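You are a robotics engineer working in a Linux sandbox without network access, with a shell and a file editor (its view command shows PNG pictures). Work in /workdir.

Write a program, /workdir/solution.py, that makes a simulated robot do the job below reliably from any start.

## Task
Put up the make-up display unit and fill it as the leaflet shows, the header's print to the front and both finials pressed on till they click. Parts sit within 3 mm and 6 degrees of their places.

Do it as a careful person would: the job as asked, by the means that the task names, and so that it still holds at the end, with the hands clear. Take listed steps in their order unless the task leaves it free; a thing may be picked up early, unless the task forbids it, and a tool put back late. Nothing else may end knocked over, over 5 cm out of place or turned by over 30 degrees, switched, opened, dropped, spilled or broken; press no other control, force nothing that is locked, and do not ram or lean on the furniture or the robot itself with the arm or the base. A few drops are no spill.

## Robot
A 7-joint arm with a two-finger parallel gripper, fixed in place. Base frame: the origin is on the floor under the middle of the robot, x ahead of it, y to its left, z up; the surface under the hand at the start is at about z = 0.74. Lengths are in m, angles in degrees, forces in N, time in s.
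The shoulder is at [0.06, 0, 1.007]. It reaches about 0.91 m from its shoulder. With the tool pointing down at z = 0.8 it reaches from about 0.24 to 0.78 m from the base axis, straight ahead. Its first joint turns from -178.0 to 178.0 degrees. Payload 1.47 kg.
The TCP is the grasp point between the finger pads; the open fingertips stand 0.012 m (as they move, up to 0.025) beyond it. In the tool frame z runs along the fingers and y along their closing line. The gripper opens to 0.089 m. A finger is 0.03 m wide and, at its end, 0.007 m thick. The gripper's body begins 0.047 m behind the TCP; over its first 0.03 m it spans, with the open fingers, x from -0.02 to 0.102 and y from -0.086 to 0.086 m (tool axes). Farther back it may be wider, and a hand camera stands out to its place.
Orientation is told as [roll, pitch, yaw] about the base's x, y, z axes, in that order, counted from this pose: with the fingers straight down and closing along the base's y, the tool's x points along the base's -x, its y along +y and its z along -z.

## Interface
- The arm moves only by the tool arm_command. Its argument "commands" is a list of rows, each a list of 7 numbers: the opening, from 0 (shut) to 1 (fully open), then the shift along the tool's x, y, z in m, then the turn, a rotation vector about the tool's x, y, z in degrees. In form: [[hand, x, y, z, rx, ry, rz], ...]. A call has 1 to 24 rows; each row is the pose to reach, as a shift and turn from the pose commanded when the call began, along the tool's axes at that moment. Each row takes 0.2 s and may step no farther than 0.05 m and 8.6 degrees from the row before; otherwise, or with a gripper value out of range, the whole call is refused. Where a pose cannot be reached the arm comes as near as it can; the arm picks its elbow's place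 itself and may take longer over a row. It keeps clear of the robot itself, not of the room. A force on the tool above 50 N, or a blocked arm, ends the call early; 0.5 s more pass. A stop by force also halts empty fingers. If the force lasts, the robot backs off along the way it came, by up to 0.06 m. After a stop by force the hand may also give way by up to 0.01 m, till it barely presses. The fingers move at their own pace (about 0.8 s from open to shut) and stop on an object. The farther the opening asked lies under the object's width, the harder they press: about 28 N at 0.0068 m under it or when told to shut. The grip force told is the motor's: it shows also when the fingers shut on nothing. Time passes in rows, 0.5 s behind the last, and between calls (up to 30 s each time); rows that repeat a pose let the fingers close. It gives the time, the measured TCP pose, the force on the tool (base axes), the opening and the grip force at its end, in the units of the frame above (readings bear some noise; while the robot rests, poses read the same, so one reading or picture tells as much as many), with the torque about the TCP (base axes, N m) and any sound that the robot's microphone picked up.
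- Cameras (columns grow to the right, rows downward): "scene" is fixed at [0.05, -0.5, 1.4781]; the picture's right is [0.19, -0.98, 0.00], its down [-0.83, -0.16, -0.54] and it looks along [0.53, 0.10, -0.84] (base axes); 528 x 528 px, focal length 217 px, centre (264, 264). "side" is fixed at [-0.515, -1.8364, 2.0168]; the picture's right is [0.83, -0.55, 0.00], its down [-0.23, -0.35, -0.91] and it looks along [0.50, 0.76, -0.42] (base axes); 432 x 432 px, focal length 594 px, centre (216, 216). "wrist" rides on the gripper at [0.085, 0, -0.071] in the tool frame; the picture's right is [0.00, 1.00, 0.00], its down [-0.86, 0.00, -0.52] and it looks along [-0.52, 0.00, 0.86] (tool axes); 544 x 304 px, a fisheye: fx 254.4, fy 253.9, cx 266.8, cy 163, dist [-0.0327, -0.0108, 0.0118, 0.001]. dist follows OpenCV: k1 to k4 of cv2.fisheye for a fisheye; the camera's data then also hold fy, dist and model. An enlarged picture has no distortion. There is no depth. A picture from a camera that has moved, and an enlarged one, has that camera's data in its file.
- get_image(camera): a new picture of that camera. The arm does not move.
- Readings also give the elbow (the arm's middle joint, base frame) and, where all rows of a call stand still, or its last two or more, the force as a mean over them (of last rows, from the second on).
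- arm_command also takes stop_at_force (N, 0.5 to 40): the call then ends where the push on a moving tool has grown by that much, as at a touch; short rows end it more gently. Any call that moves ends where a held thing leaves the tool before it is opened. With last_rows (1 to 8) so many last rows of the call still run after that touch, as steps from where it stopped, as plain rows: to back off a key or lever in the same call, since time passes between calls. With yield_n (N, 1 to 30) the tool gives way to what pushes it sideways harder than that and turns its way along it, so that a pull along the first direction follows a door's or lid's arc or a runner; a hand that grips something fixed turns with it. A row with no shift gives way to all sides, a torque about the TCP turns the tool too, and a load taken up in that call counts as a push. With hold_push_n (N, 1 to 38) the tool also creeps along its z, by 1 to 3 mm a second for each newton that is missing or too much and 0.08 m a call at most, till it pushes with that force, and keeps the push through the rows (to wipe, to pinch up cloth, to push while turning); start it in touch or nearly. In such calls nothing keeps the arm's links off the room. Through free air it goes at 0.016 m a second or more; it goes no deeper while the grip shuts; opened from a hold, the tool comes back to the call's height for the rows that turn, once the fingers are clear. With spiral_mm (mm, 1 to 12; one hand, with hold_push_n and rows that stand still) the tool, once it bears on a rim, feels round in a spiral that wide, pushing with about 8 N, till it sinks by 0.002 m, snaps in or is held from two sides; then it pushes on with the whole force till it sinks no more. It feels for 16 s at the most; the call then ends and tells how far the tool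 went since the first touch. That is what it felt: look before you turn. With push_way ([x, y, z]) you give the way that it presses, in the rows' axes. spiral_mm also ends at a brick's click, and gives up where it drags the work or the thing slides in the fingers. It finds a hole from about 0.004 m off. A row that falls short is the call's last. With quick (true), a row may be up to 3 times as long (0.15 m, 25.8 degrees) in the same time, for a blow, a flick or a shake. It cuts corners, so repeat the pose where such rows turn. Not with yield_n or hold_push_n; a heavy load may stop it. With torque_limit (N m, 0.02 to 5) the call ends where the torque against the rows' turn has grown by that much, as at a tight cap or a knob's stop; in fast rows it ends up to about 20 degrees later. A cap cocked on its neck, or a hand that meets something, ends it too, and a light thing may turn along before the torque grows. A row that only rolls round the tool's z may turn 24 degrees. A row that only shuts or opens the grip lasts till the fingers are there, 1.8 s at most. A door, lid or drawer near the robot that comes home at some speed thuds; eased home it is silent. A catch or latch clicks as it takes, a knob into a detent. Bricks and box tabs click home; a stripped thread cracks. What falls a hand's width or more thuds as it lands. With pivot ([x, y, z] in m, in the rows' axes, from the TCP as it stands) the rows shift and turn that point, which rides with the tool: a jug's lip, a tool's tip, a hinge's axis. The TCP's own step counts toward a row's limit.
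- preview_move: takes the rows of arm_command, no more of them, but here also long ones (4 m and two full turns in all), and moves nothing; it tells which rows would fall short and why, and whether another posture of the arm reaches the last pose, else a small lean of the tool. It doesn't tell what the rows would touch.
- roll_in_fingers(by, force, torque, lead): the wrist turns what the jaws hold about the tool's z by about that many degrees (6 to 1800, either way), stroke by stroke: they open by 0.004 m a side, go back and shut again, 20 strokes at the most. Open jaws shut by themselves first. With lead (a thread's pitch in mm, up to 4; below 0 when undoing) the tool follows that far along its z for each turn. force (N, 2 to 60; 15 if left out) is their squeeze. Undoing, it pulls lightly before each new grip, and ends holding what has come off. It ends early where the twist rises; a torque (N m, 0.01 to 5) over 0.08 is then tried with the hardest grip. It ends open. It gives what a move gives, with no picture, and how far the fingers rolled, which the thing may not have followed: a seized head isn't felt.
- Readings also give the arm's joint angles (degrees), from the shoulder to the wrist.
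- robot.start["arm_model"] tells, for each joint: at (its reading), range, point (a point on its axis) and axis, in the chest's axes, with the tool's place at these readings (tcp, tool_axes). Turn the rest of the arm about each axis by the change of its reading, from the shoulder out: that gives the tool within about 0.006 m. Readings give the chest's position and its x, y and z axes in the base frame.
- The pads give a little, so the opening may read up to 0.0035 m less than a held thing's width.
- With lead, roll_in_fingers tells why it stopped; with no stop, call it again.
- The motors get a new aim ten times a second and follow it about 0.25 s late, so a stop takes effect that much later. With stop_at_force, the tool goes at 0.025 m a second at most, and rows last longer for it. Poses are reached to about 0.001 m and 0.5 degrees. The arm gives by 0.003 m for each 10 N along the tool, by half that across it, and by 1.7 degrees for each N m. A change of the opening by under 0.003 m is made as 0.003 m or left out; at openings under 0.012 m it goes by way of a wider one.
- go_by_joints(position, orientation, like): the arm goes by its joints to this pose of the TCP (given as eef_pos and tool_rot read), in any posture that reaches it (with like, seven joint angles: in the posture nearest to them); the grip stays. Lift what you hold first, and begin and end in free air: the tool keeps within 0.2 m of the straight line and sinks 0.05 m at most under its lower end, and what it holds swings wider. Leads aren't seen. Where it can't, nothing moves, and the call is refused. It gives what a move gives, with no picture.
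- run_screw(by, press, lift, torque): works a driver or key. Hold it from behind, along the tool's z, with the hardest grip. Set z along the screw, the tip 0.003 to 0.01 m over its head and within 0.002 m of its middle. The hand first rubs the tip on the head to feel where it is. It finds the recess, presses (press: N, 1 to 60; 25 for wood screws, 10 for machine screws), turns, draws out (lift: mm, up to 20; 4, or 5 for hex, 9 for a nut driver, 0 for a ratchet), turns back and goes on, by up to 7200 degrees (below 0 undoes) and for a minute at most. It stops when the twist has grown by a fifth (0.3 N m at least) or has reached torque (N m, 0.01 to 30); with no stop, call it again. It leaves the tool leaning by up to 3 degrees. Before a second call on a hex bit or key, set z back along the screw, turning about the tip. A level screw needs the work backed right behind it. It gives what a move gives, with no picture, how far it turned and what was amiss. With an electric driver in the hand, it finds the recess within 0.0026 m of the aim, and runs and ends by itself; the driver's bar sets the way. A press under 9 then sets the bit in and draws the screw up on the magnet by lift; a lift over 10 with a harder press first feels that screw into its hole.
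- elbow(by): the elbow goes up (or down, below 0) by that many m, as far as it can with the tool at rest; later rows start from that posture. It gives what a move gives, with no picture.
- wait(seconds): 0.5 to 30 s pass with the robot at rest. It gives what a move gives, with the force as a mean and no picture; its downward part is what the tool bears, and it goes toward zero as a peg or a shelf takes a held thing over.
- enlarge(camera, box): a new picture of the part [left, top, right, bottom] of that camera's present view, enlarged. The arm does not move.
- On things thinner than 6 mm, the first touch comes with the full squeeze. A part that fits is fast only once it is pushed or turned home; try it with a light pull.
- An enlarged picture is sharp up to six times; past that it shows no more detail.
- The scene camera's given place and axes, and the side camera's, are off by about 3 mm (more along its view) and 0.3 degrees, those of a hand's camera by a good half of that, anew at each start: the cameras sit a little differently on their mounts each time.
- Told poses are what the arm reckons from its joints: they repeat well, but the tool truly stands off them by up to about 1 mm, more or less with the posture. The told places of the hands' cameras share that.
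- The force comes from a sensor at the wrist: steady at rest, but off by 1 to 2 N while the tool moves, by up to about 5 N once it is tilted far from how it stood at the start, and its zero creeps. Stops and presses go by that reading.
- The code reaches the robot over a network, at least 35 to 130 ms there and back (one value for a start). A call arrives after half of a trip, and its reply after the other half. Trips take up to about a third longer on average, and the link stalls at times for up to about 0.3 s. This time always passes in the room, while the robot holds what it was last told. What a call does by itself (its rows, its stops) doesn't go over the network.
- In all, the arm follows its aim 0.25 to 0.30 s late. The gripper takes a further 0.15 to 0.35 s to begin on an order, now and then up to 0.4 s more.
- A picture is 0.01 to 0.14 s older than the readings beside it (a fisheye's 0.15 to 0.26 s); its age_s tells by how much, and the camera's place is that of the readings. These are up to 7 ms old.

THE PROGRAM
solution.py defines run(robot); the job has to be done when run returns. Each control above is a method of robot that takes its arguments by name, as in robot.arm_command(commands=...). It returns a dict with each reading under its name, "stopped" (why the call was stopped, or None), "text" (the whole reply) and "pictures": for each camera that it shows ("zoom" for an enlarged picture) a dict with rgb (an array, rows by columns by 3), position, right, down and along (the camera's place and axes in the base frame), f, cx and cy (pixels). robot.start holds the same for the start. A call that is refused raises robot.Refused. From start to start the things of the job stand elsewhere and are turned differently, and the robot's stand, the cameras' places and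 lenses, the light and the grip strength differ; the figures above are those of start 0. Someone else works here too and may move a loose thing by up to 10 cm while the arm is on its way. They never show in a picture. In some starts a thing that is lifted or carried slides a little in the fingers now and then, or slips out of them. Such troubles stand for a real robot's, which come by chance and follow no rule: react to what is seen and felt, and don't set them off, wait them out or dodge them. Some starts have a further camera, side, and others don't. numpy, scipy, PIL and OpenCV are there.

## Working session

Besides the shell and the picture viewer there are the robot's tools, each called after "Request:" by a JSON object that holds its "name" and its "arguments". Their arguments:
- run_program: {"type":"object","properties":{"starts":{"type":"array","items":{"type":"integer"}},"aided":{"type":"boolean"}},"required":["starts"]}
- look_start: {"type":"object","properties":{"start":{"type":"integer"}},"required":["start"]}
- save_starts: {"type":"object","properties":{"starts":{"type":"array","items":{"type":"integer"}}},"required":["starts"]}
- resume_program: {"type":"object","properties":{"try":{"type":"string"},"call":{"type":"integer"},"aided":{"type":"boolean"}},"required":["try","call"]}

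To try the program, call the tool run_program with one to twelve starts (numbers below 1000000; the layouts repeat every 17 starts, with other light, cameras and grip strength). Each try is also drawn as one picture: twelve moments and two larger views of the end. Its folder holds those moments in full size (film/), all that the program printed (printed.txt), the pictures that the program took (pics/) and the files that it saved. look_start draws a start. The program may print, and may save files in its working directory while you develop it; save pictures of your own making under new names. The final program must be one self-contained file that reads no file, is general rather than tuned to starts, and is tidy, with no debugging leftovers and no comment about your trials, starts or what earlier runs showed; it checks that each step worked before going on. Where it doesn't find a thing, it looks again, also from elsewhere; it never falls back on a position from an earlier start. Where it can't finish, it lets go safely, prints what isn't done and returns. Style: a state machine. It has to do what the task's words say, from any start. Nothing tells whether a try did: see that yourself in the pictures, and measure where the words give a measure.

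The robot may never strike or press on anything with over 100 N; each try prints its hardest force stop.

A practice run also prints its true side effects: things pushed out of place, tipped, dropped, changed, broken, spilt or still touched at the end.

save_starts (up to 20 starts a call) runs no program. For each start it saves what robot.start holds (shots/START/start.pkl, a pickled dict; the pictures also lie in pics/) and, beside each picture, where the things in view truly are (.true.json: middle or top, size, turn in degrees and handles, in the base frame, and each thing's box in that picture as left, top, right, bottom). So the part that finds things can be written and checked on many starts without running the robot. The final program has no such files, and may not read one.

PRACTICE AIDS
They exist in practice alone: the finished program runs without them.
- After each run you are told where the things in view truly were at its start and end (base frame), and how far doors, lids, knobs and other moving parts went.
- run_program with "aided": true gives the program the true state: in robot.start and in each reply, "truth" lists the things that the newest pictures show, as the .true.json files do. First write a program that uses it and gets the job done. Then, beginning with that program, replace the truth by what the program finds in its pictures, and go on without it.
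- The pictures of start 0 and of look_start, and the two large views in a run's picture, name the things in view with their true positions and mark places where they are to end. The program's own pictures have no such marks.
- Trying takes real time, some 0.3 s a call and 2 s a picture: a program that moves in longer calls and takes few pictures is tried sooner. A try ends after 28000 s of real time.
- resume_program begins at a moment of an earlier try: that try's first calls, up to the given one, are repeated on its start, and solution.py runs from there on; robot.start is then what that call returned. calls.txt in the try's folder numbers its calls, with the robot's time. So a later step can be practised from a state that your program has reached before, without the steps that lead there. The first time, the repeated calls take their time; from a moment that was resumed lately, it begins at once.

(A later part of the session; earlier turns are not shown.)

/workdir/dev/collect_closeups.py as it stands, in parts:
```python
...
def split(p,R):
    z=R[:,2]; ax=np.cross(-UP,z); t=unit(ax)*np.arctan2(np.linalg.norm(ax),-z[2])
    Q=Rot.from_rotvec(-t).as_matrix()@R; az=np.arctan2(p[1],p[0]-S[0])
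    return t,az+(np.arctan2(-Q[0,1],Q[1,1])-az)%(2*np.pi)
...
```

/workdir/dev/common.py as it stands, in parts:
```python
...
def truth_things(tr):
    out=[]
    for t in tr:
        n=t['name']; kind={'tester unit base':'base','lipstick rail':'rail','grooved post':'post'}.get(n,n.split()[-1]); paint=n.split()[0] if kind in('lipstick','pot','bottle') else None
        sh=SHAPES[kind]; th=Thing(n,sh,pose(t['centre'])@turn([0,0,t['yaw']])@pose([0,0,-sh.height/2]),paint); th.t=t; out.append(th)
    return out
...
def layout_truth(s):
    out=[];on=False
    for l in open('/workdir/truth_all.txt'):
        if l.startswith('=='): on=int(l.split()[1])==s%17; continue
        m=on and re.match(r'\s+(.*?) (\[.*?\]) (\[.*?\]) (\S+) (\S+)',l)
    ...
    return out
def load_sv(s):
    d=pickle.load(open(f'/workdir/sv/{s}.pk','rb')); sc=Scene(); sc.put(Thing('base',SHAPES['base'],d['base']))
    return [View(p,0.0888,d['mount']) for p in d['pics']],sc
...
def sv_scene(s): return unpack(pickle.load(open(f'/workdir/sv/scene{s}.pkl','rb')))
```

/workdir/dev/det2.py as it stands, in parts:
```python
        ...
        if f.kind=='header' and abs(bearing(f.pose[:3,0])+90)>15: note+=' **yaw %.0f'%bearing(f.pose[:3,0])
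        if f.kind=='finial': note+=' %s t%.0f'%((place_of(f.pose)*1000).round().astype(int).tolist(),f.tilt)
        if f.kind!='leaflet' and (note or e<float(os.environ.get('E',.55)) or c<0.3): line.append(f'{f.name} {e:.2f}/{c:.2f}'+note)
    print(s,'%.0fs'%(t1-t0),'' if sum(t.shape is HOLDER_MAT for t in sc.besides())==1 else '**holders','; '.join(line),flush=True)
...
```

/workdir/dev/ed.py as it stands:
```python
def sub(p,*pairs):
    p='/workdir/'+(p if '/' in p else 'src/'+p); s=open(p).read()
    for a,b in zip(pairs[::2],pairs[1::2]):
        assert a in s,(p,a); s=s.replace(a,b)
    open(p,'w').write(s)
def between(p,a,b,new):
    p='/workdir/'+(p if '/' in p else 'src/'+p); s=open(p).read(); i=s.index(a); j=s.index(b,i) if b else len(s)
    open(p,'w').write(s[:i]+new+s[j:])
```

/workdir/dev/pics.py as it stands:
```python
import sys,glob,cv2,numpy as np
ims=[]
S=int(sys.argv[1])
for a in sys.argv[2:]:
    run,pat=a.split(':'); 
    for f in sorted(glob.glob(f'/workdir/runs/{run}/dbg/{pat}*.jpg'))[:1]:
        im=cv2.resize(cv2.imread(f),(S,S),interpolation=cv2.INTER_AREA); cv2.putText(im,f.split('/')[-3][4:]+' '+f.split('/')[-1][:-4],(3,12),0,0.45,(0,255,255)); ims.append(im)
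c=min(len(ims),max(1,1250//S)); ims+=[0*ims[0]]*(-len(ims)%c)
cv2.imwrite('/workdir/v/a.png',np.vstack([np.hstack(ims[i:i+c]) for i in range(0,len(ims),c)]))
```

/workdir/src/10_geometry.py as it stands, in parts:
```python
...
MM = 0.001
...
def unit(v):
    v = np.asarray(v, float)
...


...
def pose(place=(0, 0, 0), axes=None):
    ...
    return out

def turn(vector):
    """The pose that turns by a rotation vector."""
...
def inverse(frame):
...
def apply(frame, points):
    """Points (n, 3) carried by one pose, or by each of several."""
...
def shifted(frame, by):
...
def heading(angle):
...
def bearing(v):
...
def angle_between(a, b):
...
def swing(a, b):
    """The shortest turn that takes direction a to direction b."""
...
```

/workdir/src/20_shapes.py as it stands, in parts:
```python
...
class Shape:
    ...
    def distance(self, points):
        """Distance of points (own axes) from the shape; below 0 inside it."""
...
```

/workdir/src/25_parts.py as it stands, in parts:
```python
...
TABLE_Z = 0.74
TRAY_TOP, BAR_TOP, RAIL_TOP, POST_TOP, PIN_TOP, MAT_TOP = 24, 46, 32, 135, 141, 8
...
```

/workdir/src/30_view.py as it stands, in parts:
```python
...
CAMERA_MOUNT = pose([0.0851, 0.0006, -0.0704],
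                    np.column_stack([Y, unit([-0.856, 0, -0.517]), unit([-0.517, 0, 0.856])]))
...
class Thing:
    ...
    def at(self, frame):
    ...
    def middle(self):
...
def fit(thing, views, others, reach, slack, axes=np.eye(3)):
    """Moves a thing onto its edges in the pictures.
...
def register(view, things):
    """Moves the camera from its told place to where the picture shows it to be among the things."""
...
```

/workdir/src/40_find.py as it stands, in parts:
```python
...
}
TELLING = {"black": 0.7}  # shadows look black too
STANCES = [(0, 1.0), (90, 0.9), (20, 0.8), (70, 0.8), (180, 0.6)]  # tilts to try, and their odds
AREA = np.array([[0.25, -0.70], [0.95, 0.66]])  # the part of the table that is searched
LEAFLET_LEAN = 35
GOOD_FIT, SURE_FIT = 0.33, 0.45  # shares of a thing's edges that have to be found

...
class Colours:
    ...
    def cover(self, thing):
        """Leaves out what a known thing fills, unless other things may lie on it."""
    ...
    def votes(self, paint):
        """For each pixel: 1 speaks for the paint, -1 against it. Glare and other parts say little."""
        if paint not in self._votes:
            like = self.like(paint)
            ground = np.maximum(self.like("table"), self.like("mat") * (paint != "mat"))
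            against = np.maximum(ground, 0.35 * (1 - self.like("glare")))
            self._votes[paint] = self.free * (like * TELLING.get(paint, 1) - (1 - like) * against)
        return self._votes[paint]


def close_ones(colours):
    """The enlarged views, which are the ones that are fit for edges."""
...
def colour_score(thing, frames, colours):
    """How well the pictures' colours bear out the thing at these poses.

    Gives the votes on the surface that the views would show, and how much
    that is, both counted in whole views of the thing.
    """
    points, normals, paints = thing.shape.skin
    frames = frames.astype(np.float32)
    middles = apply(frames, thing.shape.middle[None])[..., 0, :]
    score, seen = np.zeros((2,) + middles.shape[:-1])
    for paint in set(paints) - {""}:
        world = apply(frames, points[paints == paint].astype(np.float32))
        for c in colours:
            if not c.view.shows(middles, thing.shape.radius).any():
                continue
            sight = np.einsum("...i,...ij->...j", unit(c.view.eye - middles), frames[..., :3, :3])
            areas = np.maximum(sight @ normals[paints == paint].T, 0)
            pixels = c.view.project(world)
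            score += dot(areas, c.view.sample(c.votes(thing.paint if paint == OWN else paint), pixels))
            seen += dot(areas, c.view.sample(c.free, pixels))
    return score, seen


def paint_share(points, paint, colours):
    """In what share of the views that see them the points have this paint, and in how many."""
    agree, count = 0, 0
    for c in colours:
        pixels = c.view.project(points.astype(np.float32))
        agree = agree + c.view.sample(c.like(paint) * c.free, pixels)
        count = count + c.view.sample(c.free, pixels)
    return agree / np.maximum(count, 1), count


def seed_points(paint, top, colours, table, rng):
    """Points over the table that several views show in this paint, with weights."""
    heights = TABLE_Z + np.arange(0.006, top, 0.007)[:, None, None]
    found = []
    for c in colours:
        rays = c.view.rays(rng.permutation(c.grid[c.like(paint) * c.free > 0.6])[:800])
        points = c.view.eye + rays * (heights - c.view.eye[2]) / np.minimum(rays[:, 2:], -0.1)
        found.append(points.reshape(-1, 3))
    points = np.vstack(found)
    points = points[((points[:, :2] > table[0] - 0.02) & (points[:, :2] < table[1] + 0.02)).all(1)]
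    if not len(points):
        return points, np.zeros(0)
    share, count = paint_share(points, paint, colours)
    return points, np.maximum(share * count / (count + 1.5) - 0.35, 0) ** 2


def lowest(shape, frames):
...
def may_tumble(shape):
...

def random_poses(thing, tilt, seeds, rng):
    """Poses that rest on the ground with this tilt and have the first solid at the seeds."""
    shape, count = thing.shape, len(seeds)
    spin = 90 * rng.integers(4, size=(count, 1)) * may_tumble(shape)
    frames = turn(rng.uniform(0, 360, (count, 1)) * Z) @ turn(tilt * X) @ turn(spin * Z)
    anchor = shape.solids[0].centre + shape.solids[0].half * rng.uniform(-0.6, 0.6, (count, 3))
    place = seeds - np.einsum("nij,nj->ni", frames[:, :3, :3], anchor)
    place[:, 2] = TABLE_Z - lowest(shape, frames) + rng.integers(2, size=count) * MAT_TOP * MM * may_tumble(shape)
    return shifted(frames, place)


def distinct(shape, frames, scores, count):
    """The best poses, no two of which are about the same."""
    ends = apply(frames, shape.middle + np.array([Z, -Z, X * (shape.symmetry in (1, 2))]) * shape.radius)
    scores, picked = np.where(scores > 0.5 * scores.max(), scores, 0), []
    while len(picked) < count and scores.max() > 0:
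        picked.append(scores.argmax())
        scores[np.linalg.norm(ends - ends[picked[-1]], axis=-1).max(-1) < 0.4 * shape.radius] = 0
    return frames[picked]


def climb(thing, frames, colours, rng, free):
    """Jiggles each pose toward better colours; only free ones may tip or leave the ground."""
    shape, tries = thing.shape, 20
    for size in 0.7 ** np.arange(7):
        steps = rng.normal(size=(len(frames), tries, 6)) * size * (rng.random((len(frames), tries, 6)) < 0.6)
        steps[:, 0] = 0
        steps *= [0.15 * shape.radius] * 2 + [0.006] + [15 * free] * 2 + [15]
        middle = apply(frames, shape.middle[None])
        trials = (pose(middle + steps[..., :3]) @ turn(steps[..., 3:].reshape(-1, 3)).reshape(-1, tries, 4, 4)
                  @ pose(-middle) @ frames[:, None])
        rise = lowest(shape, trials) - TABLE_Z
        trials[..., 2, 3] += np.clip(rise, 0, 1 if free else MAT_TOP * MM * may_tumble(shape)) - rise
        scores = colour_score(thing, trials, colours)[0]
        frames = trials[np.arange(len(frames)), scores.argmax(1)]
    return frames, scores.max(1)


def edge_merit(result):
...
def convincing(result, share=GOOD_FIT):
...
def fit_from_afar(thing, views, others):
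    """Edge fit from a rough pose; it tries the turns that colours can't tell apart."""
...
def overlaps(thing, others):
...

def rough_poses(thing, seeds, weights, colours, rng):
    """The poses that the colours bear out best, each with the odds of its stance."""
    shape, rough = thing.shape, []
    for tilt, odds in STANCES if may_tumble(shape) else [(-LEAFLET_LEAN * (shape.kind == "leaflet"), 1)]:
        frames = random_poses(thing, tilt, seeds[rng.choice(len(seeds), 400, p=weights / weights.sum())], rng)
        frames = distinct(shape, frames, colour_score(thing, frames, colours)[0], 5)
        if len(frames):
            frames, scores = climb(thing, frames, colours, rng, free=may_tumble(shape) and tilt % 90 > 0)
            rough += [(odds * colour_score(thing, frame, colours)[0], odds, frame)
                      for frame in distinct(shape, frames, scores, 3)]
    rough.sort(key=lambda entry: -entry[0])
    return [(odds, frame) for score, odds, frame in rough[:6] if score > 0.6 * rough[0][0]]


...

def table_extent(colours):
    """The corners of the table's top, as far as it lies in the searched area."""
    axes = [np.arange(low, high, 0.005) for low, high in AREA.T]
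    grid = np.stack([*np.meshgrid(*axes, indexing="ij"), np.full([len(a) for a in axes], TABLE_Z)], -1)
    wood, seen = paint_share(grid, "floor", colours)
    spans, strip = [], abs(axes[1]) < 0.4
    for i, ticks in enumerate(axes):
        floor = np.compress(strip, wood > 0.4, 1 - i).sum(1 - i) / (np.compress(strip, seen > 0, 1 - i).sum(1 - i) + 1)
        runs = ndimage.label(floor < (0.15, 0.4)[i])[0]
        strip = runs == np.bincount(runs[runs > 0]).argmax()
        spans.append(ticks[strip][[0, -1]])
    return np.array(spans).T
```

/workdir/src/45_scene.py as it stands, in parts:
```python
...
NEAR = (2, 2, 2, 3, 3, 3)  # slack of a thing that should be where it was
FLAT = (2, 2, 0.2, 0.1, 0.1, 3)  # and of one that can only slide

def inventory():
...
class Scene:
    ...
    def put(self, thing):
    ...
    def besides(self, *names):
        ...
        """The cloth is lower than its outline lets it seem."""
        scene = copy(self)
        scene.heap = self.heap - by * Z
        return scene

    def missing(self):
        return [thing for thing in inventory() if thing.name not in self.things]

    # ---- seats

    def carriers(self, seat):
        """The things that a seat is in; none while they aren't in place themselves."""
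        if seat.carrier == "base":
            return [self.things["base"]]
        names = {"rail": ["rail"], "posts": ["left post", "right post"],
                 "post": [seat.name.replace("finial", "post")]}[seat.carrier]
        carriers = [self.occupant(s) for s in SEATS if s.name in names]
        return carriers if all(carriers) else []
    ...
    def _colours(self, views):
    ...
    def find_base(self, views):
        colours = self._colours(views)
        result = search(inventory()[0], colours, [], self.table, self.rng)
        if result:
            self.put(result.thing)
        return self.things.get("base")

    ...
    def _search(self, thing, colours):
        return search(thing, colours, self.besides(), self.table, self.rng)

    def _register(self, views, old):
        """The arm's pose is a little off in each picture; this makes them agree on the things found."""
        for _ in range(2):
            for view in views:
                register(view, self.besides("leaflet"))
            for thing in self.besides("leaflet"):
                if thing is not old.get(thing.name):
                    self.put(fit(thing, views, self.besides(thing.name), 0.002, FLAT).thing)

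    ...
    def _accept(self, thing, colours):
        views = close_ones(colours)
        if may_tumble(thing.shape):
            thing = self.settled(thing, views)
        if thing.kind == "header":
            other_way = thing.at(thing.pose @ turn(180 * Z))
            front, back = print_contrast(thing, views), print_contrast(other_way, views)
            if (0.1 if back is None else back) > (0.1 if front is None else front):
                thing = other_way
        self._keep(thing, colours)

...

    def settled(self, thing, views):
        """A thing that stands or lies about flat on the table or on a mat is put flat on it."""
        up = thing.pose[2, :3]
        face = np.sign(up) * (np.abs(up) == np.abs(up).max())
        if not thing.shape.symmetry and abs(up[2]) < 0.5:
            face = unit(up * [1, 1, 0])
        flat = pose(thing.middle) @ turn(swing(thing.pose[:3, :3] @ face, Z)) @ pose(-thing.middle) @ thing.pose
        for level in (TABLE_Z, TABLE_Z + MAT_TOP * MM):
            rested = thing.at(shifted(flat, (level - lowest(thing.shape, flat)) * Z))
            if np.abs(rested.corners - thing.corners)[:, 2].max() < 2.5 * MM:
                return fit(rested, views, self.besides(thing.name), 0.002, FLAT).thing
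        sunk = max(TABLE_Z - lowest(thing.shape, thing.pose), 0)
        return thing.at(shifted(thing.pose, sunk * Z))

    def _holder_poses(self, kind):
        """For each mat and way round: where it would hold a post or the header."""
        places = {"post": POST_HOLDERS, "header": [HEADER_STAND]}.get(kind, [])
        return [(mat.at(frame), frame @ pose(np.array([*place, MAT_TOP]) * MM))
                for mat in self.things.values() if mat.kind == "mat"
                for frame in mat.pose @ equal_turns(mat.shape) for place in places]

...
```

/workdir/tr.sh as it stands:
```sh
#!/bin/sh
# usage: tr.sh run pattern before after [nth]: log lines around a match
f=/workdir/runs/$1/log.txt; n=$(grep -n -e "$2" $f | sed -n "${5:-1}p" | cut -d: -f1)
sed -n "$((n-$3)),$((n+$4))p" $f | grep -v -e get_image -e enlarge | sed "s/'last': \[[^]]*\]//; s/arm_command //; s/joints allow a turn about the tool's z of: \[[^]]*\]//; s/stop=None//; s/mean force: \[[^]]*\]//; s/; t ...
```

View /workdir/v/a.png

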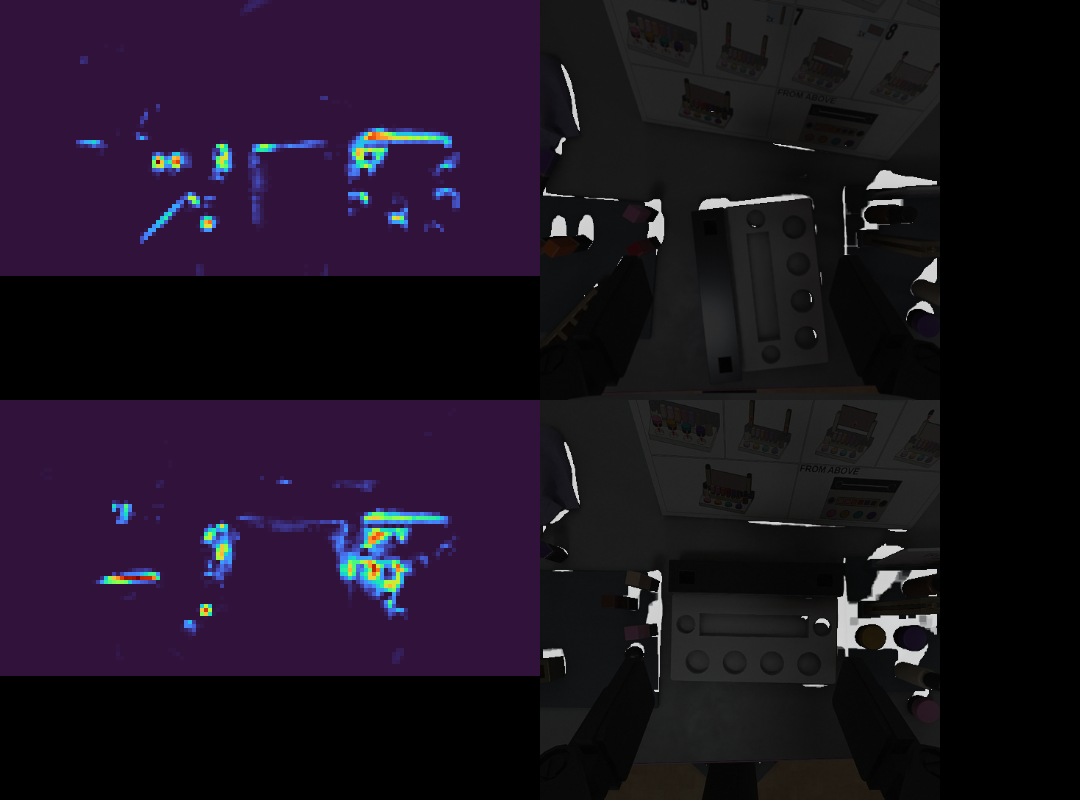

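```bash
cd /workdir && cat > dev/stats.py <<'EOF'
import sys,re,glob,collections,numpy as np
D=collections.defaultdict(list)
for pat in sys.argv[1:]:
  for f in glob.glob(f'/workdir/runs/{pat}/log.txt'):
    for l in open(f):
        if l.startswith('=='): st=l.split()[1]; nm=l.split()[-1]
        m=re.match(r'\s+locate (.*?) \[.*share (\S+)/(\S+)/(\S+)',l)
        if m: D[st,m[1].split()[-1]].append([float(x) for x in m.groups()[1:]])
        m=re.match(r'\s+held .*share (\S+)/(\S+)/(\S+)',l)
        if m: D['held',nm].append([float(x) for x in m.groups()])
for k,v in sorted(D.items()):
    v=np.array(v); print(k,len(v),'share',np.sort(v[:,0])[:5],'med',np.median(v[:,0]).round(2),'amount',v[:,2].min(),np.median(v[:,2]))
EOF
python3 dev/stats.py '019_*'
```

```text
('align', 'base') 81 share [0.   0.   0.   0.44 0.46] med 0.81 amount 0.0 48.0
('align', 'post') 12 share [0.82 0.87 0.87 0.87 0.87] med 0.88 amount 28.0 36.0
('align', 'rail') 72 share [0.67 0.73 0.78 0.78 0.78] med 0.86 amount 16.0 44.0
('approach', 'bottle') 9 share [0.71 0.71 0.72 0.79 0.83] med 0.83 amount 71.0 83.0
('approach', 'finial') 14 share [0.63 0.66 0.68 0.71 0.74] med 0.75 amount 40.0 45.0
('approach', 'header') 4 share [0.82 0.95 0.96 0.96] med 0.96 amount 51.0 85.0
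('approach', 'lipstick') 50 share [0.71 0.75 0.76 0.79 0.79] med 0.88 amount 42.0 70.0
('approach', 'post') 8 share [0.78 0.83 0.85 0.88 0.88] med 0.88 amount 130.0 141.0
('approach', 'pot') 33 share [0.25 0.26 0.26 0.27 0.28] med 0.78 amount 48.0 50.0
('approach', 'rail') 6 share [0.8  0.83 0.83 0.84 0.86] med 0.84 amount 128.0 132.0
('held', 'bottle') 23 share [0.24 0.37 0.41 0.42 0.44] med 0.77 amount 45.0 49.0
('held', 'finial') 13 share [0.51 0.51 0.53 0.53 0.53] med 0.55 amount 18.0 19.0
('held', 'header') 19 share [0.88 0.88 0.89 0.9  0.92] med 0.93 amount 48.0 48.0
('held', 'lipstick') 83 share [0.3  0.33 0.36 0.39 0.41] med 0.86 amount 28.0 34.0
('held', 'post') 16 share [0.75 0.8  0.81 0.82 0.83] med 0.86 amount 81.0 102.0
('held', 'pot') 31 share [0.43 0.59 0.62 0.67 0.68] med 0.8 amount 35.0 36.0
('held', 'rail') 12 share [0.83 0.83 0.83 0.88 0.88] med 0.89 amount 100.0 103.5
('press', 'post') 4 share [0.85 0.88 0.9  0.92] med 0.89 amount 75.0 75.0
('release', 'bottle') 8 share [0.77 0.81 0.84 0.84 0.84] med 0.84 amount 57.0 76.0
('release', 'finial') 7 share [0.73 0.74 0.74 0.75 0.75] med 0.75 amount 39.0 40.0
('release', 'header') 2 share [0.9  0.96] med 0.93 amount 99.0 99.5
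('release', 'lipstick') 38 share [0.7  0.73 0.8  0.81 0.84] med 0.88 amount 24.0 53.0
('release', 'post') 8 share [0.83 0.84 0.85 0.91 0.91] med 0.91 amount 114.0 124.0
('release', 'pot') 15 share [0.76 0.83 0.84 0.85 0.86] med 0.87 amount 12.0 40.0
('release', 'rail') 6 share [0.74 0.83 0.9  0.91 0.91] med 0.9 amount 136.0 136.0
```

```bash
cd /workdir && grep -n -e "held foot.*share 0\.[0-4]" runs/019_start*/log.txt | cut -c10-130 | head -20; W=170 ./tr.sh 019_start5 "no room" 22 0
```

```text
start3/log.txt:318:   held foot shift [-0.1   0.01  0.04] turn [-0.01 -0.04  0.  ] share 0.33/0.13/34
start4/log.txt:400:   held foot shift [0. 0. 0.] turn [0. 0. 0.] share 0.41/0.33/34
start5/log.txt:423:   held foot shift [-2.2  -0.    0.64] turn [ 0.   -1.14 -0.  ] share 0.46/0.30/32
start5/log.txt:427:   held foot shift [-6.08  0.25  2.68] turn [-0.04 -1.84  0.02] share 0.46/0.31/32
start5/log.txt:512:   held foot shift [-0.16  0.    0.03] turn [-0.   -0.03  0.01] share 0.39/0.29/34
start5/log.txt:711:   held foot shift [-0.15 -0.1   0.05] turn [ 0.07 -0.11 -0.02] share 0.43/0.26/35
start6/log.txt:409:   held foot shift [-1.78  0.02  1.61] turn [-0.03  0.12  0.03] share 0.30/0.13/34
start6/log.txt:413:   held foot shift [0.   0.02 0.  ] turn [-0.03  0.01  0.03] share 0.36/0.22/34
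start6/log.txt:447:   held foot shift [-0.52 -0.65  0.17] turn [ 0.64 -0.35 -0.11] share 0.41/0.34/49
start6/log.txt:451:   held foot shift [-0.64 -0.31 -0.22] turn [ 0.55 -0.24 -0.1 ] share 0.42/0.33/50
start6/log.txt:455:   held foot shift [-0.43 -0.21  0.01] turn [ 0.33 -0.27 -0.06] share 0.45/0.36/51
start6/log.txt:459:   held foot shift [-0.68 -0.28 -1.47] turn [ 0.34 -0.92 -0.05] share 0.44/0.36/49
start6/log.txt:463:   held foot shift [-6.08 -0.2   6.89] turn [ 0.39  5.06 -0.09] share 0.37/0.33/54
start6/log.txt:472:   held foot shift [0. 0. 0.] turn [0. 0. 0.] share 0.24/0.10/54
   locate orange lipstick [538.5 229.7 747.6] tilt 0.1 yaw 40.5 moved [-0.7 -0.3  0. ] share 0.89/0.89/70
== grasp after #261 orange lipstick
#262 {'n': 1, } -> t370.2 p[0.5382, 0.2294, 0.8585] r[0.2, -0.2, -139.3] F[0.4, -0.1, 0.3] w0.0281 q[24, 19, 2, 112, -1, 50, -14]
#263 {'stop_at_force': 6.0, 'n': 10, } -> t372.8 p[0.539, 0.2297, 0.8138] r[-0.4, 0.2, -139.8] F[0.2, -0.1, 0.1] w0.0281 q[24, 23, 2, 114, 0, 43, -14]
#264 {'n': 1, } -> t374.2 p[0.5389, 0.2297, 0.8139] r[-0.4, 0.2, -139.8] F[0.1, -0.1, 0.2] w0.0187 q[24, 23, 2, 114, 0, 43, -14]
== carry after #264 orange lipstick
#265 {'n': 4, } -> t375.6 p[0.5385, 0.2294, 0.8393] r[-0.4, 0.2, -139.8] F[0.4, -0.3, -0.3] w0.0187 q[24, 20, 2, 113, 0, 47, -14]
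#266 {'n': 19, } -> t380.1 p[0.5379, -0.0551, 0.9219] r[0.0, 0.2, 87.3] F[0.0, 0.0, 0.1] w0.0187 q[13, 5, -20, 119, 2, 56, 85]
== align after #267 orange lipstick
   held foot shift [-0.04  0.28  0.03] turn [-0.09 -0.02  0.02] share 0.89/0.91/34
   locate rail [535.9 -69.  752.6] tilt 0.0 yaw 87.0 moved [-0.1  0.2 -0.1] share 0.84/0.84/52
#269 {'n': 8, } -> t382.7 p[0.5364, -0.0558, 0.8557] r[0.1, 0.2, 87.2] F[0.3, -0.2, 0.1] w0.0187 q[12, 11, -19, 124, 5, 46, 83]
   held foot shift [-2.2  -0.    0.64] turn [ 0.   -1.14 -0.  ] share 0.46/0.30/32
   locate rail [536.2 -69.  752.6] tilt 0.0 yaw 87.3 moved [ 0.3 -0.   0. ] share 0.83/0.83/20
#271 {'n': 3, } -> t384.3 p[0.537, -0.0558, 0.8567] r[-0.1, 1.5, 87.3] F[0.2, -0.1, 0.0] w0.0187 q[13, 11, -20, 124, 3, 46, 84]
   held foot shift [-6.08  0.25  2.68] turn [-0.04 -1.84  0.02] share 0.46/0.31/32
   locate rail [535.6 -68.9 752.6] tilt 0.0 yaw 87.2 moved [-0.5  0.  -0. ] share 0.82/0.82/18
!! TROUBLE there is no room for the hand at the orange lipstick
```

```bash
cd /workdir && ls runs/019_start5/dbg | grep -e ^026 -e ^027 | grep jpg; ls runs/019_start6/dbg | awk -F_ '$1>=190 && $1<=290' | grep jpg | tr '\n' ' '; grep -n -B3 -e "held foot.*share 0\.[0-4]" runs/019_start6/log.txt | grep enlarge | cut -c1-40 | tr '\n' ' '; sed -n 316,318p runs/019_start3/log.txt | cut -c1-60
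```

```text
0261_orange_lipstick.jpg
0268_rail.jpg
0270_rail.jpg
0272_rail.jpg
0222_purple_lipstick.jpg 0229_rail.jpg 0231_rail.jpg 0233_rail.jpg 0237_purple_lipstick.jpg 0241_light_bottle.jpg 0250_base.jpg 0252_base.jpg 0254_base.jpg 0256_base.jpg 0258_base.jpg 0260_base.jpg 408-#231 enlarge [186, 132, 346, 292] 412-#233 enlarge [186, 132, 346, 292] 446-#252 enlarge [176, 99, 354, 277] 450-#254 enlarge [177, 100, 353, 276] 454-#256 enlarge [178, 101, 354, 277] 458-#258 enlarge [178, 102, 354, 278] 462-#260 enlarge [178, 103, 354, 279] 471-#264 enlarge [187, 116, 347, 276] #185 arm_command {'n': 8, 'last': [0.0, 0.0008, 0.0009, 0.06
#186 enlarge [182, 133, 344, 295]
   held foot shift [-0.1   0.01  0.04] turn [-0.01 -0.04  0.
```

```bash
cd /workdir && python3 dev/pics.py 310 019_start5:0268 019_start5:0270 019_start3:0186 019_start6:0231 019_start6:0250 019_start6:0252 019_start6:0258 019_start6:0260
```

```text
(no output)
```

View /workdir/v/a.png

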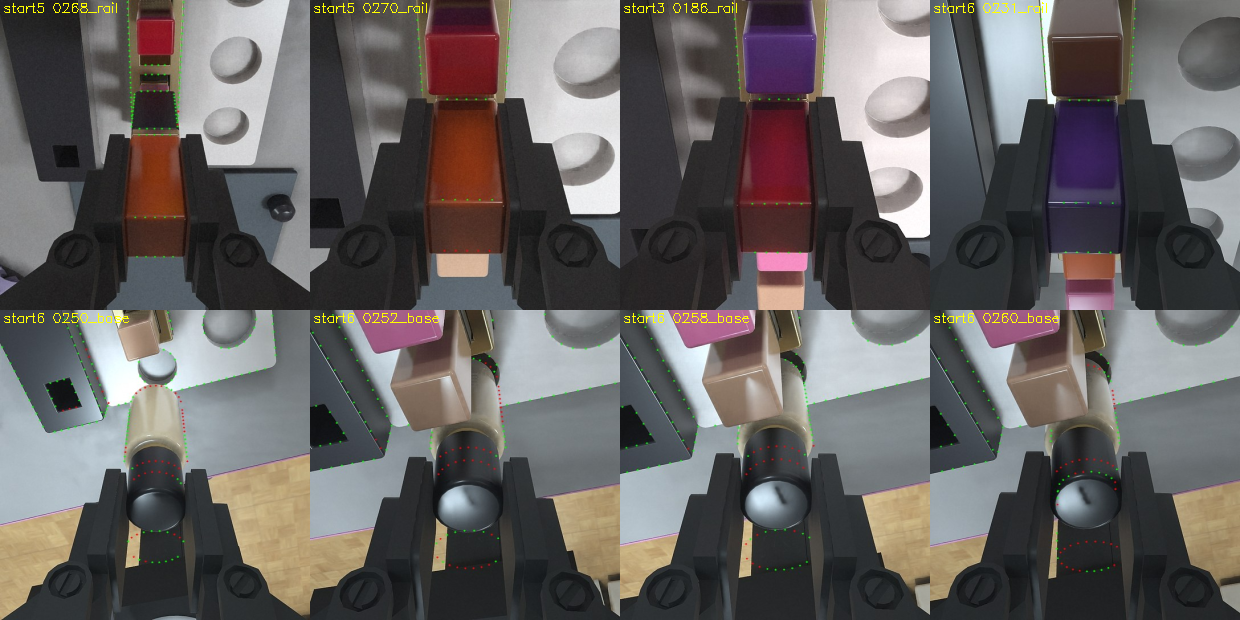

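```bash
cd /workdir && cat > /tmp/e.py <<'EOF'
exec(open('/workdir/dev/ed.py').read())
sub('40_find.py','''STANCES = [(0, 1.0), (90, 0.9), (20, 0.8), (70, 0.8), (180, 0.6)]  # tilts to try, and their odds''',
'''STANCES = {0: 1.0, 90: 0.9, 20: 0.8, 70: 0.8, 180: 0.7}  # tilts to try, and their odds''',
'''GOOD_FIT, SURE_FIT = 0.33, 0.45  # shares''','''GOOD_FIT, SURE_FIT, CLEAR_FIT = 0.33, 0.45, 0.56  # shares''')
between('40_find.py','def random_poses(','def distinct(','''def rested(shape, frames, scene):
    """The poses raised or lowered onto what is under their middles."""
    ground = scene.level(apply(frames, shape.middle[None])[..., 0, :]) if may_tumble(shape) else TABLE_Z
    return shifted(frames, np.multiply.outer(ground - lowest(shape, frames), Z))


def turned_about(frame, point, vector):
    return pose(point) @ turn(vector) @ pose(-point) @ frame


def flat_poses(thing, within_angle, scene):
    """The thing resting on each face that looks about downward, the nearest first."""
    faces = np.vstack([thing.pose[:3, :3].T, -thing.pose[:3, :3].T])
    if not thing.shape.symmetry:
        faces = np.array([faces[2], faces[5], unit(np.cross(np.cross(faces[2], Z + 1e-6), faces[2]))])
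    angles = angle_between(faces, Z)
    return [rested(thing.shape, turned_about(thing.pose, thing.middle, swing(faces[i], Z)), scene)
            for i in angles.argsort() if angles[i] < within_angle]


def random_poses(thing, tilt, seeds, scene):
    """Poses with this tilt that have the first solid at the seeds; flat ones rest on the ground."""
    shape, count, rng = thing.shape, len(seeds), scene.rng
    spin = 90 * rng.integers(4, size=(count, 1)) * may_tumble(shape)
    frames = turn(rng.uniform(0, 360, (count, 1)) * Z) @ turn(tilt * X) @ turn(spin * Z)
    anchor = shape.solids[0].centre + shape.solids[0].half * rng.uniform(-0.6, 0.6, (count, 3))
    frames = shifted(frames, seeds - np.einsum("nij,nj->ni", frames[:, :3, :3], anchor))
    aloft = (rng.random(count) < 0.4 * is_free(shape, tilt)) & (lowest(shape, frames) > TABLE_Z)
    return np.where(aloft[:, None, None], frames, rested(shape, frames, scene))


def is_free(shape, tilt):
    return may_tumble(shape) and tilt % 90 > 0


''')
sub('40_find.py','def climb(thing, frames, colours, rng, free):','def climb(thing, frames, colours, scene, free):',
'    shape, tries = thing.shape, 20\n','    shape, tries, rng = thing.shape, 20, scene.rng\n',
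'''        rise = lowest(shape, trials) - TABLE_Z
        trials[..., 2, 3] += np.clip(rise, 0, 1 if free else MAT_TOP * MM * may_tumble(shape)) - rise
''','''        trials[..., 2, 3] += np.maximum(TABLE_Z - lowest(shape, trials), 0)
        trials = trials if free else rested(shape, trials, scene)
''',
'''    Gives the votes on the surface that the views would show, and how much
    that is, both counted in whole views of the thing.''','''    Gives the votes on the surface that the views would show, and how much
    that is, both counted in whole views of the thing.''')
between('40_find.py','def rough_poses(','def table_extent(','''def rough_poses(thing, seeds, weights, colours, scene):
    """The poses that the colours bear out best. A finial looks alike in all stances, but so do many shadows."""
    shape, rough = thing.shape, []
    stances, count = {0: 1.0} if shape.kind == "finial" else STANCES, 12 if shape.kind == "finial" else 5
    for tilt, odds in stances.items() if may_tumble(shape) else [(-LEAFLET_LEAN * (shape.kind == "leaflet"), 1)]:
        frames = random_poses(thing, tilt, seeds[scene.rng.choice(len(seeds), 400, p=weights / weights.sum())], scene)
        frames = distinct(shape, frames, mean_colour(thing, frames, colours), count)
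        if len(frames):
            frames, scores = climb(thing, frames, colours, scene, is_free(shape, tilt))
            rough += [(odds * mean_colour(thing, frame, colours), frame)
                      for frame in distinct(shape, frames, scores, count - 2)]
    rough.sort(key=lambda entry: -entry[0])
    return [frame for score, frame in rough[:count + 1] if score > 0.6 * rough[0][0]]


def merit(result, colours, others):
    """How well edges and colours together bear out a fit, and how likely its stance is; 0 if they don't."""
    thing = result.thing
    score, seen = colour_score(thing, thing.pose, colours)
    if thing.kind == "leaflet":
        return score * (0.5 + result.share) * (score > 0.4 * seen)
    if result.share < GOOD_FIT or score < 0.1 * seen or overlaps(thing, others):
        return 0
    odds = STANCES.get(round(thing.tilt / 10) * 10, STANCES[20]) ** (3 if thing.kind == "finial" else 1)
    return odds * (score / seen + 0.3) * edge_merit(result) / np.sqrt(result.amount)


def lookalikes(thing, scene):
    """Poses that are easily taken for the one that the thing seems to have."""
    frame, painted = thing.pose, apply(thing.pose, thing.shape.solids[0].centre[None])[0]
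    ends = [thing, thing.at(turned_about(frame, painted, 180 * frame[:3, 0]))]
    tips = [15 * heading(a) for a in range(0, 360, 90)]
    tips += [90 * heading(a) for a in range(0, 360, 45)] * (thing.kind == "finial")
    return ([end.pose for end in ends] + [flat for end in ends for flat in flat_poses(end, 60, scene)]
            + [turned_about(frame, thing.middle, tip) for tip in tips])


def reconsider(result, colours, others, scene):
    """The best of a fit and those of its lookalikes."""
    for _ in range(3):
        rivals = [fit(result.thing.at(frame), close_ones(colours), others, 0.004, (6, 6, 3, 6, 6, 15))
                  for frame in lookalikes(result.thing, scene)]
        best = max(rivals, key=lambda rival: merit(rival, colours, others))
        if merit(best, colours, others) <= 1.05 * merit(result, colours, others):
            break
        result = best
    return result


def search(thing, colours, scene):
    """Looks for a thing whose place is unknown; gives its fit, or None."""
    shape, others = thing.shape, scene.besides()
    seeds, weights = seed_points(thing.paint or shape.solids[0].paint,
                                 shape.height + 0.05 * may_tumble(shape), colours, scene)
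    results, tried = [], [o for o in others if o.kind == shape.kind]
    for _ in range(8 if shape.kind == "finial" else 4):
        for other in tried:
            weights *= np.where(other.shape.distance(apply(inverse(other.pose), seeds)) < 0.008, 0.05, 1)
        if not weights.any() or (results and convincing(results[0], CLEAR_FIT)):
            break
        fits = [fit_from_afar(thing.at(frame), close_ones(colours), others)
                for frame in rough_poses(thing, seeds, weights, colours, scene)]
        tried = [result.thing for result in fits]
        fits.sort(key=lambda result: -merit(result, colours, others))
        if fits and may_tumble(shape):
            fits[0] = reconsider(fits[0], colours, others, scene)
        results = sorted((r for r in results + fits[:1] if merit(r, colours, others) > 0),
                         key=lambda result: -merit(result, colours, others))
    return results[0] if results else None


''')
sub('40_find.py','def seed_points(paint, top, colours, table, rng):','def seed_points(paint, top, colours, scene):',
'rng.permutation(','scene.rng.permutation(','(points[:, :2] > table[0] - 0.02) & (points[:, :2] < table[1] + 0.02)','(points[:, :2] > scene.table[0] - 0.02) & (points[:, :2] < scene.table[1] + 0.02)',
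'        scores = colour_score(thing, trials, colours)[0]\n','        scores = mean_colour(thing, trials, colours)\n',
'def paint_share(','''def mean_colour(thing, frames, colours):
    """The colour score with less regard to how many views there are of a place."""
    score, seen = colour_score(thing, frames, colours)
    return score / np.sqrt(seen + 1)


def paint_share(''')
sub('45_scene.py','search(inventory()[0], colours, [], self.table, self.rng)','search(inventory()[0], colours, self)',
'search(thing, colours, self.besides(), self.table, self.rng)','search(thing, colours, self)',
'''    # ---- seats
''','''    def level(self, points):
        """The height of the table, the mat or the base under the points."""
        heights = np.zeros(points.shape[:-1])
        for thing in (t for t in self.things.values() if t.kind in ("mat", "base")):
            own = apply(inverse(thing.pose), points.reshape(-1, 3)).reshape(points.shape)
            for solid in (s for s in thing.shape.solids if s.paint):
                over = (np.abs(own - solid.centre) < solid.half)[..., :2].all(-1)
                heights = np.maximum(heights, over * (solid.centre + solid.half)[2])
        return TABLE_Z + heights

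    # ---- seats
''','''        if may_tumble(thing.shape):
            thing = self.settled(thing, views)
''','''        thing = self.settled(thing, views)
''','''                    self.put(fit(thing, views, self.besides(thing.name), 0.002, FLAT).thing)''','''                    self.put(fit(thing, views, self.besides(thing.name), 0.002, FLAT).thing)''',
'FLAT = (2, 2, 0.2, 0.1, 0.1, 3)','FLAT = (2, 2, 0.05, 0.03, 0.03, 3)')
between('45_scene.py','    def settled(','    def _holder_poses(','''    def settled(self, thing, views):
        """A thing that stands or lies about flat on the ground is put flat on it."""
        if thing.kind == "leaflet":
            return thing
        for flat in flat_poses(thing, 10, self):
            if np.abs(thing.at(flat).corners - thing.corners)[:, 2].max() < (2.5 if may_tumble(thing.shape) else 8) * MM:
                return fit(thing.at(flat), views, self.besides(thing.name), 0.002, FLAT).thing
        return thing.at(shifted(thing.pose, max(TABLE_Z - lowest(thing.shape, thing.pose), 0) * Z))

''')
EOF
python3 /tmp/e.py; export OMP_NUM_THREADS=1;  python3 dev/det2.py 1,2,3 & python3 dev/det2.py 4,5,6; wait
```

```text
1 35s  dark bottle 0.54/0.59; left finial 0.64/0.89 [598, 98, 748] t0; right finial 0.63/0.86 [552, 108, 748] t0
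4 36s  header 0.84/0.14; dark bottle 0.49/0.61; left finial 0.73/0.90 [434, 126, 748] t0; right finial 0.76/0.88 [379, 131, 748] t0
2 33s  left finial 0.66/0.91 [598, 65, 748] t0; right finial 0.68/0.87 [438, 93, 748] t0
5 35s  orange lipstick 0.43/0.43**BAD d43 tilt 98/90.0; left finial 0.70/0.91 [493, 130, 748] t0; right finial 0.82/0.88 [413, 136, 748] t0
3 34s  rail 0.65/0.86**BAD d7 tilt 5/5.0; left finial 0.79/0.90 [571, 155, 748] t0; right finial 0.71/0.92 [725, 152, 748] t0
6 31s  left finial 0.76/0.87 [504, 88, 748] t0; right finial 0.77/0.85 [559, 95, 748] t0
```

```bash
cd /workdir && cat > dev/cmp.py <<'EOF'
exec(open('/workdir/dev/common.py').read())
for a in sys.argv[1:]:
    s,name=a.split(':'); s=int(s); vs,_=load_sv(s); sc=sv_scene(s); cols=sc._colours(vs); zs=close_ones(cols)
    for v in zs: register(v,sc.besides('leaflet'))
    f=sc.things.pop(name,None) or next(t for t in inventory() if t.name==name)
    for t in sc.besides():
        for c in cols: c.cover(t)
    t=min((t for t in truth_things(layout_truth(s)) if t.kind==f.kind and t.paint==f.paint),key=lambda t:np.linalg.norm(t.middle-f.middle)); print(a,t.t)
    def show(tag,r): print('  ',tag,(r.thing.middle*1000).round(1),r.thing.pose[:3,2].round(2),'%.2f %.2f %.0f'%r[1:],'col %.2f/%.2f'%colour_score(r.thing,r.thing.pose,cols),'merit %.2f'%merit(r,cols,sc.besides()))
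    show('found',fit(f,zs,sc.besides(),.001,(.1,)*6))
    rs=[]
    for az in range(0,360,20):
        for spin in ((0,45) if f.kind=='lipstick' else (0,)):
            P=pose(t.t['centre'])@turn(t.t['tilt']*heading(az))@turn((t.t['yaw']*(t.t['tilt']<30)+spin)*Z)@pose(-f.shape.middle)
            rs.append(fit(f.at(P),zs,sc.besides(),.004,(2,2,2,6,6,10)))
    for r in sorted(rs,key=lambda r:-r.share)[:2]: show('truth',r)
EOF
python3 dev/cmp.py "5:orange lipstick" 3:rail
```

```text
5:orange lipstick {'name': 'orange tester lipstick', 'centre': [0.348, 0.173, 0.749], 'yaw': 9.0, 'tilt': 90.0}
   found [308.5 161.4 760.7] [ 0.96  0.25 -0.13] 0.44 0.32 82 col 0.62/2.56 merit 0.64
   truth [348.1 172.2 749. ] [0.98 0.21 0.02] 0.65 0.55 127 col -3.02/6.34 merit 0.00
   truth [348.6 172.4 750.2] [-0.98 -0.2  -0.01] 0.64 0.61 148 col 0.47/6.15 merit 0.00
3:rail {'name': 'lipstick rail', 'centre': [0.527, 0.272, 0.764], 'yaw': -145.0, 'tilt': 5.0}
   found [533.3 275.6 764.2] [-0.09 -0.01  1.  ] 0.65 0.46 664 col 11.41/14.95 merit 9.15
   truth [527.3 271.5 763.5] [-0.08 -0.01  1.  ] 0.83 0.78 671 col 12.04/14.99 merit 16.72
   truth [527.3 271.4 763.5] [-0.08 -0.01  1.  ] 0.83 0.78 671 col 12.04/14.99 merit 16.72
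```

```bash
cd /workdir && cat > /tmp/e.py <<'EOF'
exec(open('/workdir/dev/ed.py').read())
sub('40_find.py','''TELLING = {"black": 0.7}  # shadows look black too''','''TELLING = {"black": (0.7, 0.4)}  # for and against: shadows look black too, and glossy black may look grey''',
'''            self._votes[paint] = self.free * (like * TELLING.get(paint, 1) - (1 - like) * against)''',
'''            pro, contra = TELLING.get(paint, (1, 1))
            self._votes[paint] = self.free * (pro * like - contra * (1 - like) * against)''',
'''            + [turned_about(frame, thing.middle, tip) for tip in tips])''','''            + [turned_about(frame, thing.middle, tip) for tip in tips]
            + [shifted(frame, 7 * MM * heading(bearing(frame[:3, 0]) + a)) for a in range(0, 360, 90)])''',
'score < 0.1 * seen or','score < 0.05 * seen or','(score / seen + 0.3)','(score / seen + 0.5)')
EOF
python3 /tmp/e.py; cat > dev/oldsv.py <<'EOF'
exec(open('/workdir/dev/common.py').read())
for s in range(17):
    f=sorted(glob.glob(f'/workdir/runs/00[78]_start{s}/out.pkl'))[-1]; o=pickle.load(open(f,'rb'))[0]
    pickle.dump(dict(pics=[o[f'{k}{j}'] for j in range(8) for k in 'wz'],mount=CAMERA_MOUNT,base=None),open(f'/workdir/sv/{1700+s}.pk','wb'))
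EOF
python3 dev/oldsv.py; sed -i "s/sc=Scene(); sc.put(Thing('base',SHAPES\['base'\],d\['base'\]))/sc=Scene()\n    if d['base'] is not None: sc.put(Thing('base',SHAPES['base'],d['base']))/" dev/common.py
sed -i "s/if f.kind=='finial': note+=/if f.kind=='finial' and (f.tilt>2 or os.environ.get('F')): note+=/; s/os.environ.get('E',.55)/os.environ.get('E',.47)/; s/ or c<0.3)/ or c<0.25 and f.kind!='header')/" dev/det2.py
export OMP_NUM_THREADS=1;  python3 dev/det2.py 3,5,$(seq -s, 1700 1707) > /tmp/o1 & python3 dev/det2.py $(seq -s, 1708 1716) >/tmp/o2; wait; cat /tmp/o1 /tmp/o2
```

```text
3 36s  
5 34s  
1700 30s  rail 0.54/0.89**BAD d2 tilt 95/5.0
1701 34s  base 0.76/0.78**BAD d4 tilt 0/0.0; left post 0.68/0.67**BAD d5 tilt 0/0.0; right post 0.72/0.59**BAD d5 tilt 0/0.0; pink pot 0.81/0.84**BAD d5 tilt 0/0.0; gold pot 0.79/0.73**BAD d5 tilt 0/0.0; teal pot 0.73/0.82**BAD d5 tilt 22/21.0; purple pot 0.74/0.68**BAD d5 tilt 0/0.0; light bottle 0.75/0.76**BAD d5 tilt 90/90.0; dark bottle 0.54/0.59**BAD d5 tilt 0/0.0; pink lipstick 0.72/0.87**BAD d4 tilt 0/0.0; orange lipstick 0.71/0.70**BAD d5 tilt 0/0.0; red lipstick 0.69/0.79**BAD d4 tilt 0/0.0; purple lipstick 0.71/0.67**BAD d4 tilt 0/0.0; beige lipstick 0.67/0.85**BAD d4 tilt 0/0.0; brown lipstick 0.67/0.73**BAD d4 tilt 0/0.0
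1702 33s  
1703 36s  rail 0.57/0.88**BAD d2 tilt 92/5.0
1704 54s  
1705 37s  
1706 34s  
1707 44s  
1708 30s  
1709 30s  
1710 48s  dark bottle 0.37/0.64
1711 31s  rail 0.65/0.81**BAD d4 tilt 0/0.0; pink pot 0.70/0.80**BAD d3 tilt 4/0.0; light bottle 0.77/0.67**BAD d4 tilt 90/90.0; red lipstick 0.76/0.65**BAD d4 tilt 90/90.0
1712 30s  
1713 34s  teal pot 0.69/0.78**BAD d1 tilt 4/0.0
1714 75s  dark bottle 0.42/0.64; right finial 0.59/0.88 [460, 79, 746] t4
1715 35s  
1716 39s  
```

```bash
cd /workdir && cat > /tmp/e.py <<'EOF'
exec(open('/workdir/dev/ed.py').read())
sub('40_find.py','''    tips += [90 * heading(a) for a in range(0, 360, 45)] * (thing.kind == "finial")
''','''    tips += {"finial": [90 * heading(a) for a in range(0, 360, 45)], "post": [90 * frame[:3, 2]],
             "rail": [a * frame[:3, 0] for a in (90, 180, 270)]}.get(thing.kind, [])
''')
EOF
python3 /tmp/e.py; export OMP_NUM_THREADS=1;  python3 dev/det2.py 1700,1710 > /tmp/o1 & python3 dev/det2.py 1703,1714 >/tmp/o2; wait; cat /tmp/o1 /tmp/o2
```

```text
1700 33s  
1710 50s  dark bottle 0.37/0.64
1703 37s  
1714 67s  dark bottle 0.42/0.64; right finial 0.59/0.88 [460, 79, 746] t4
```

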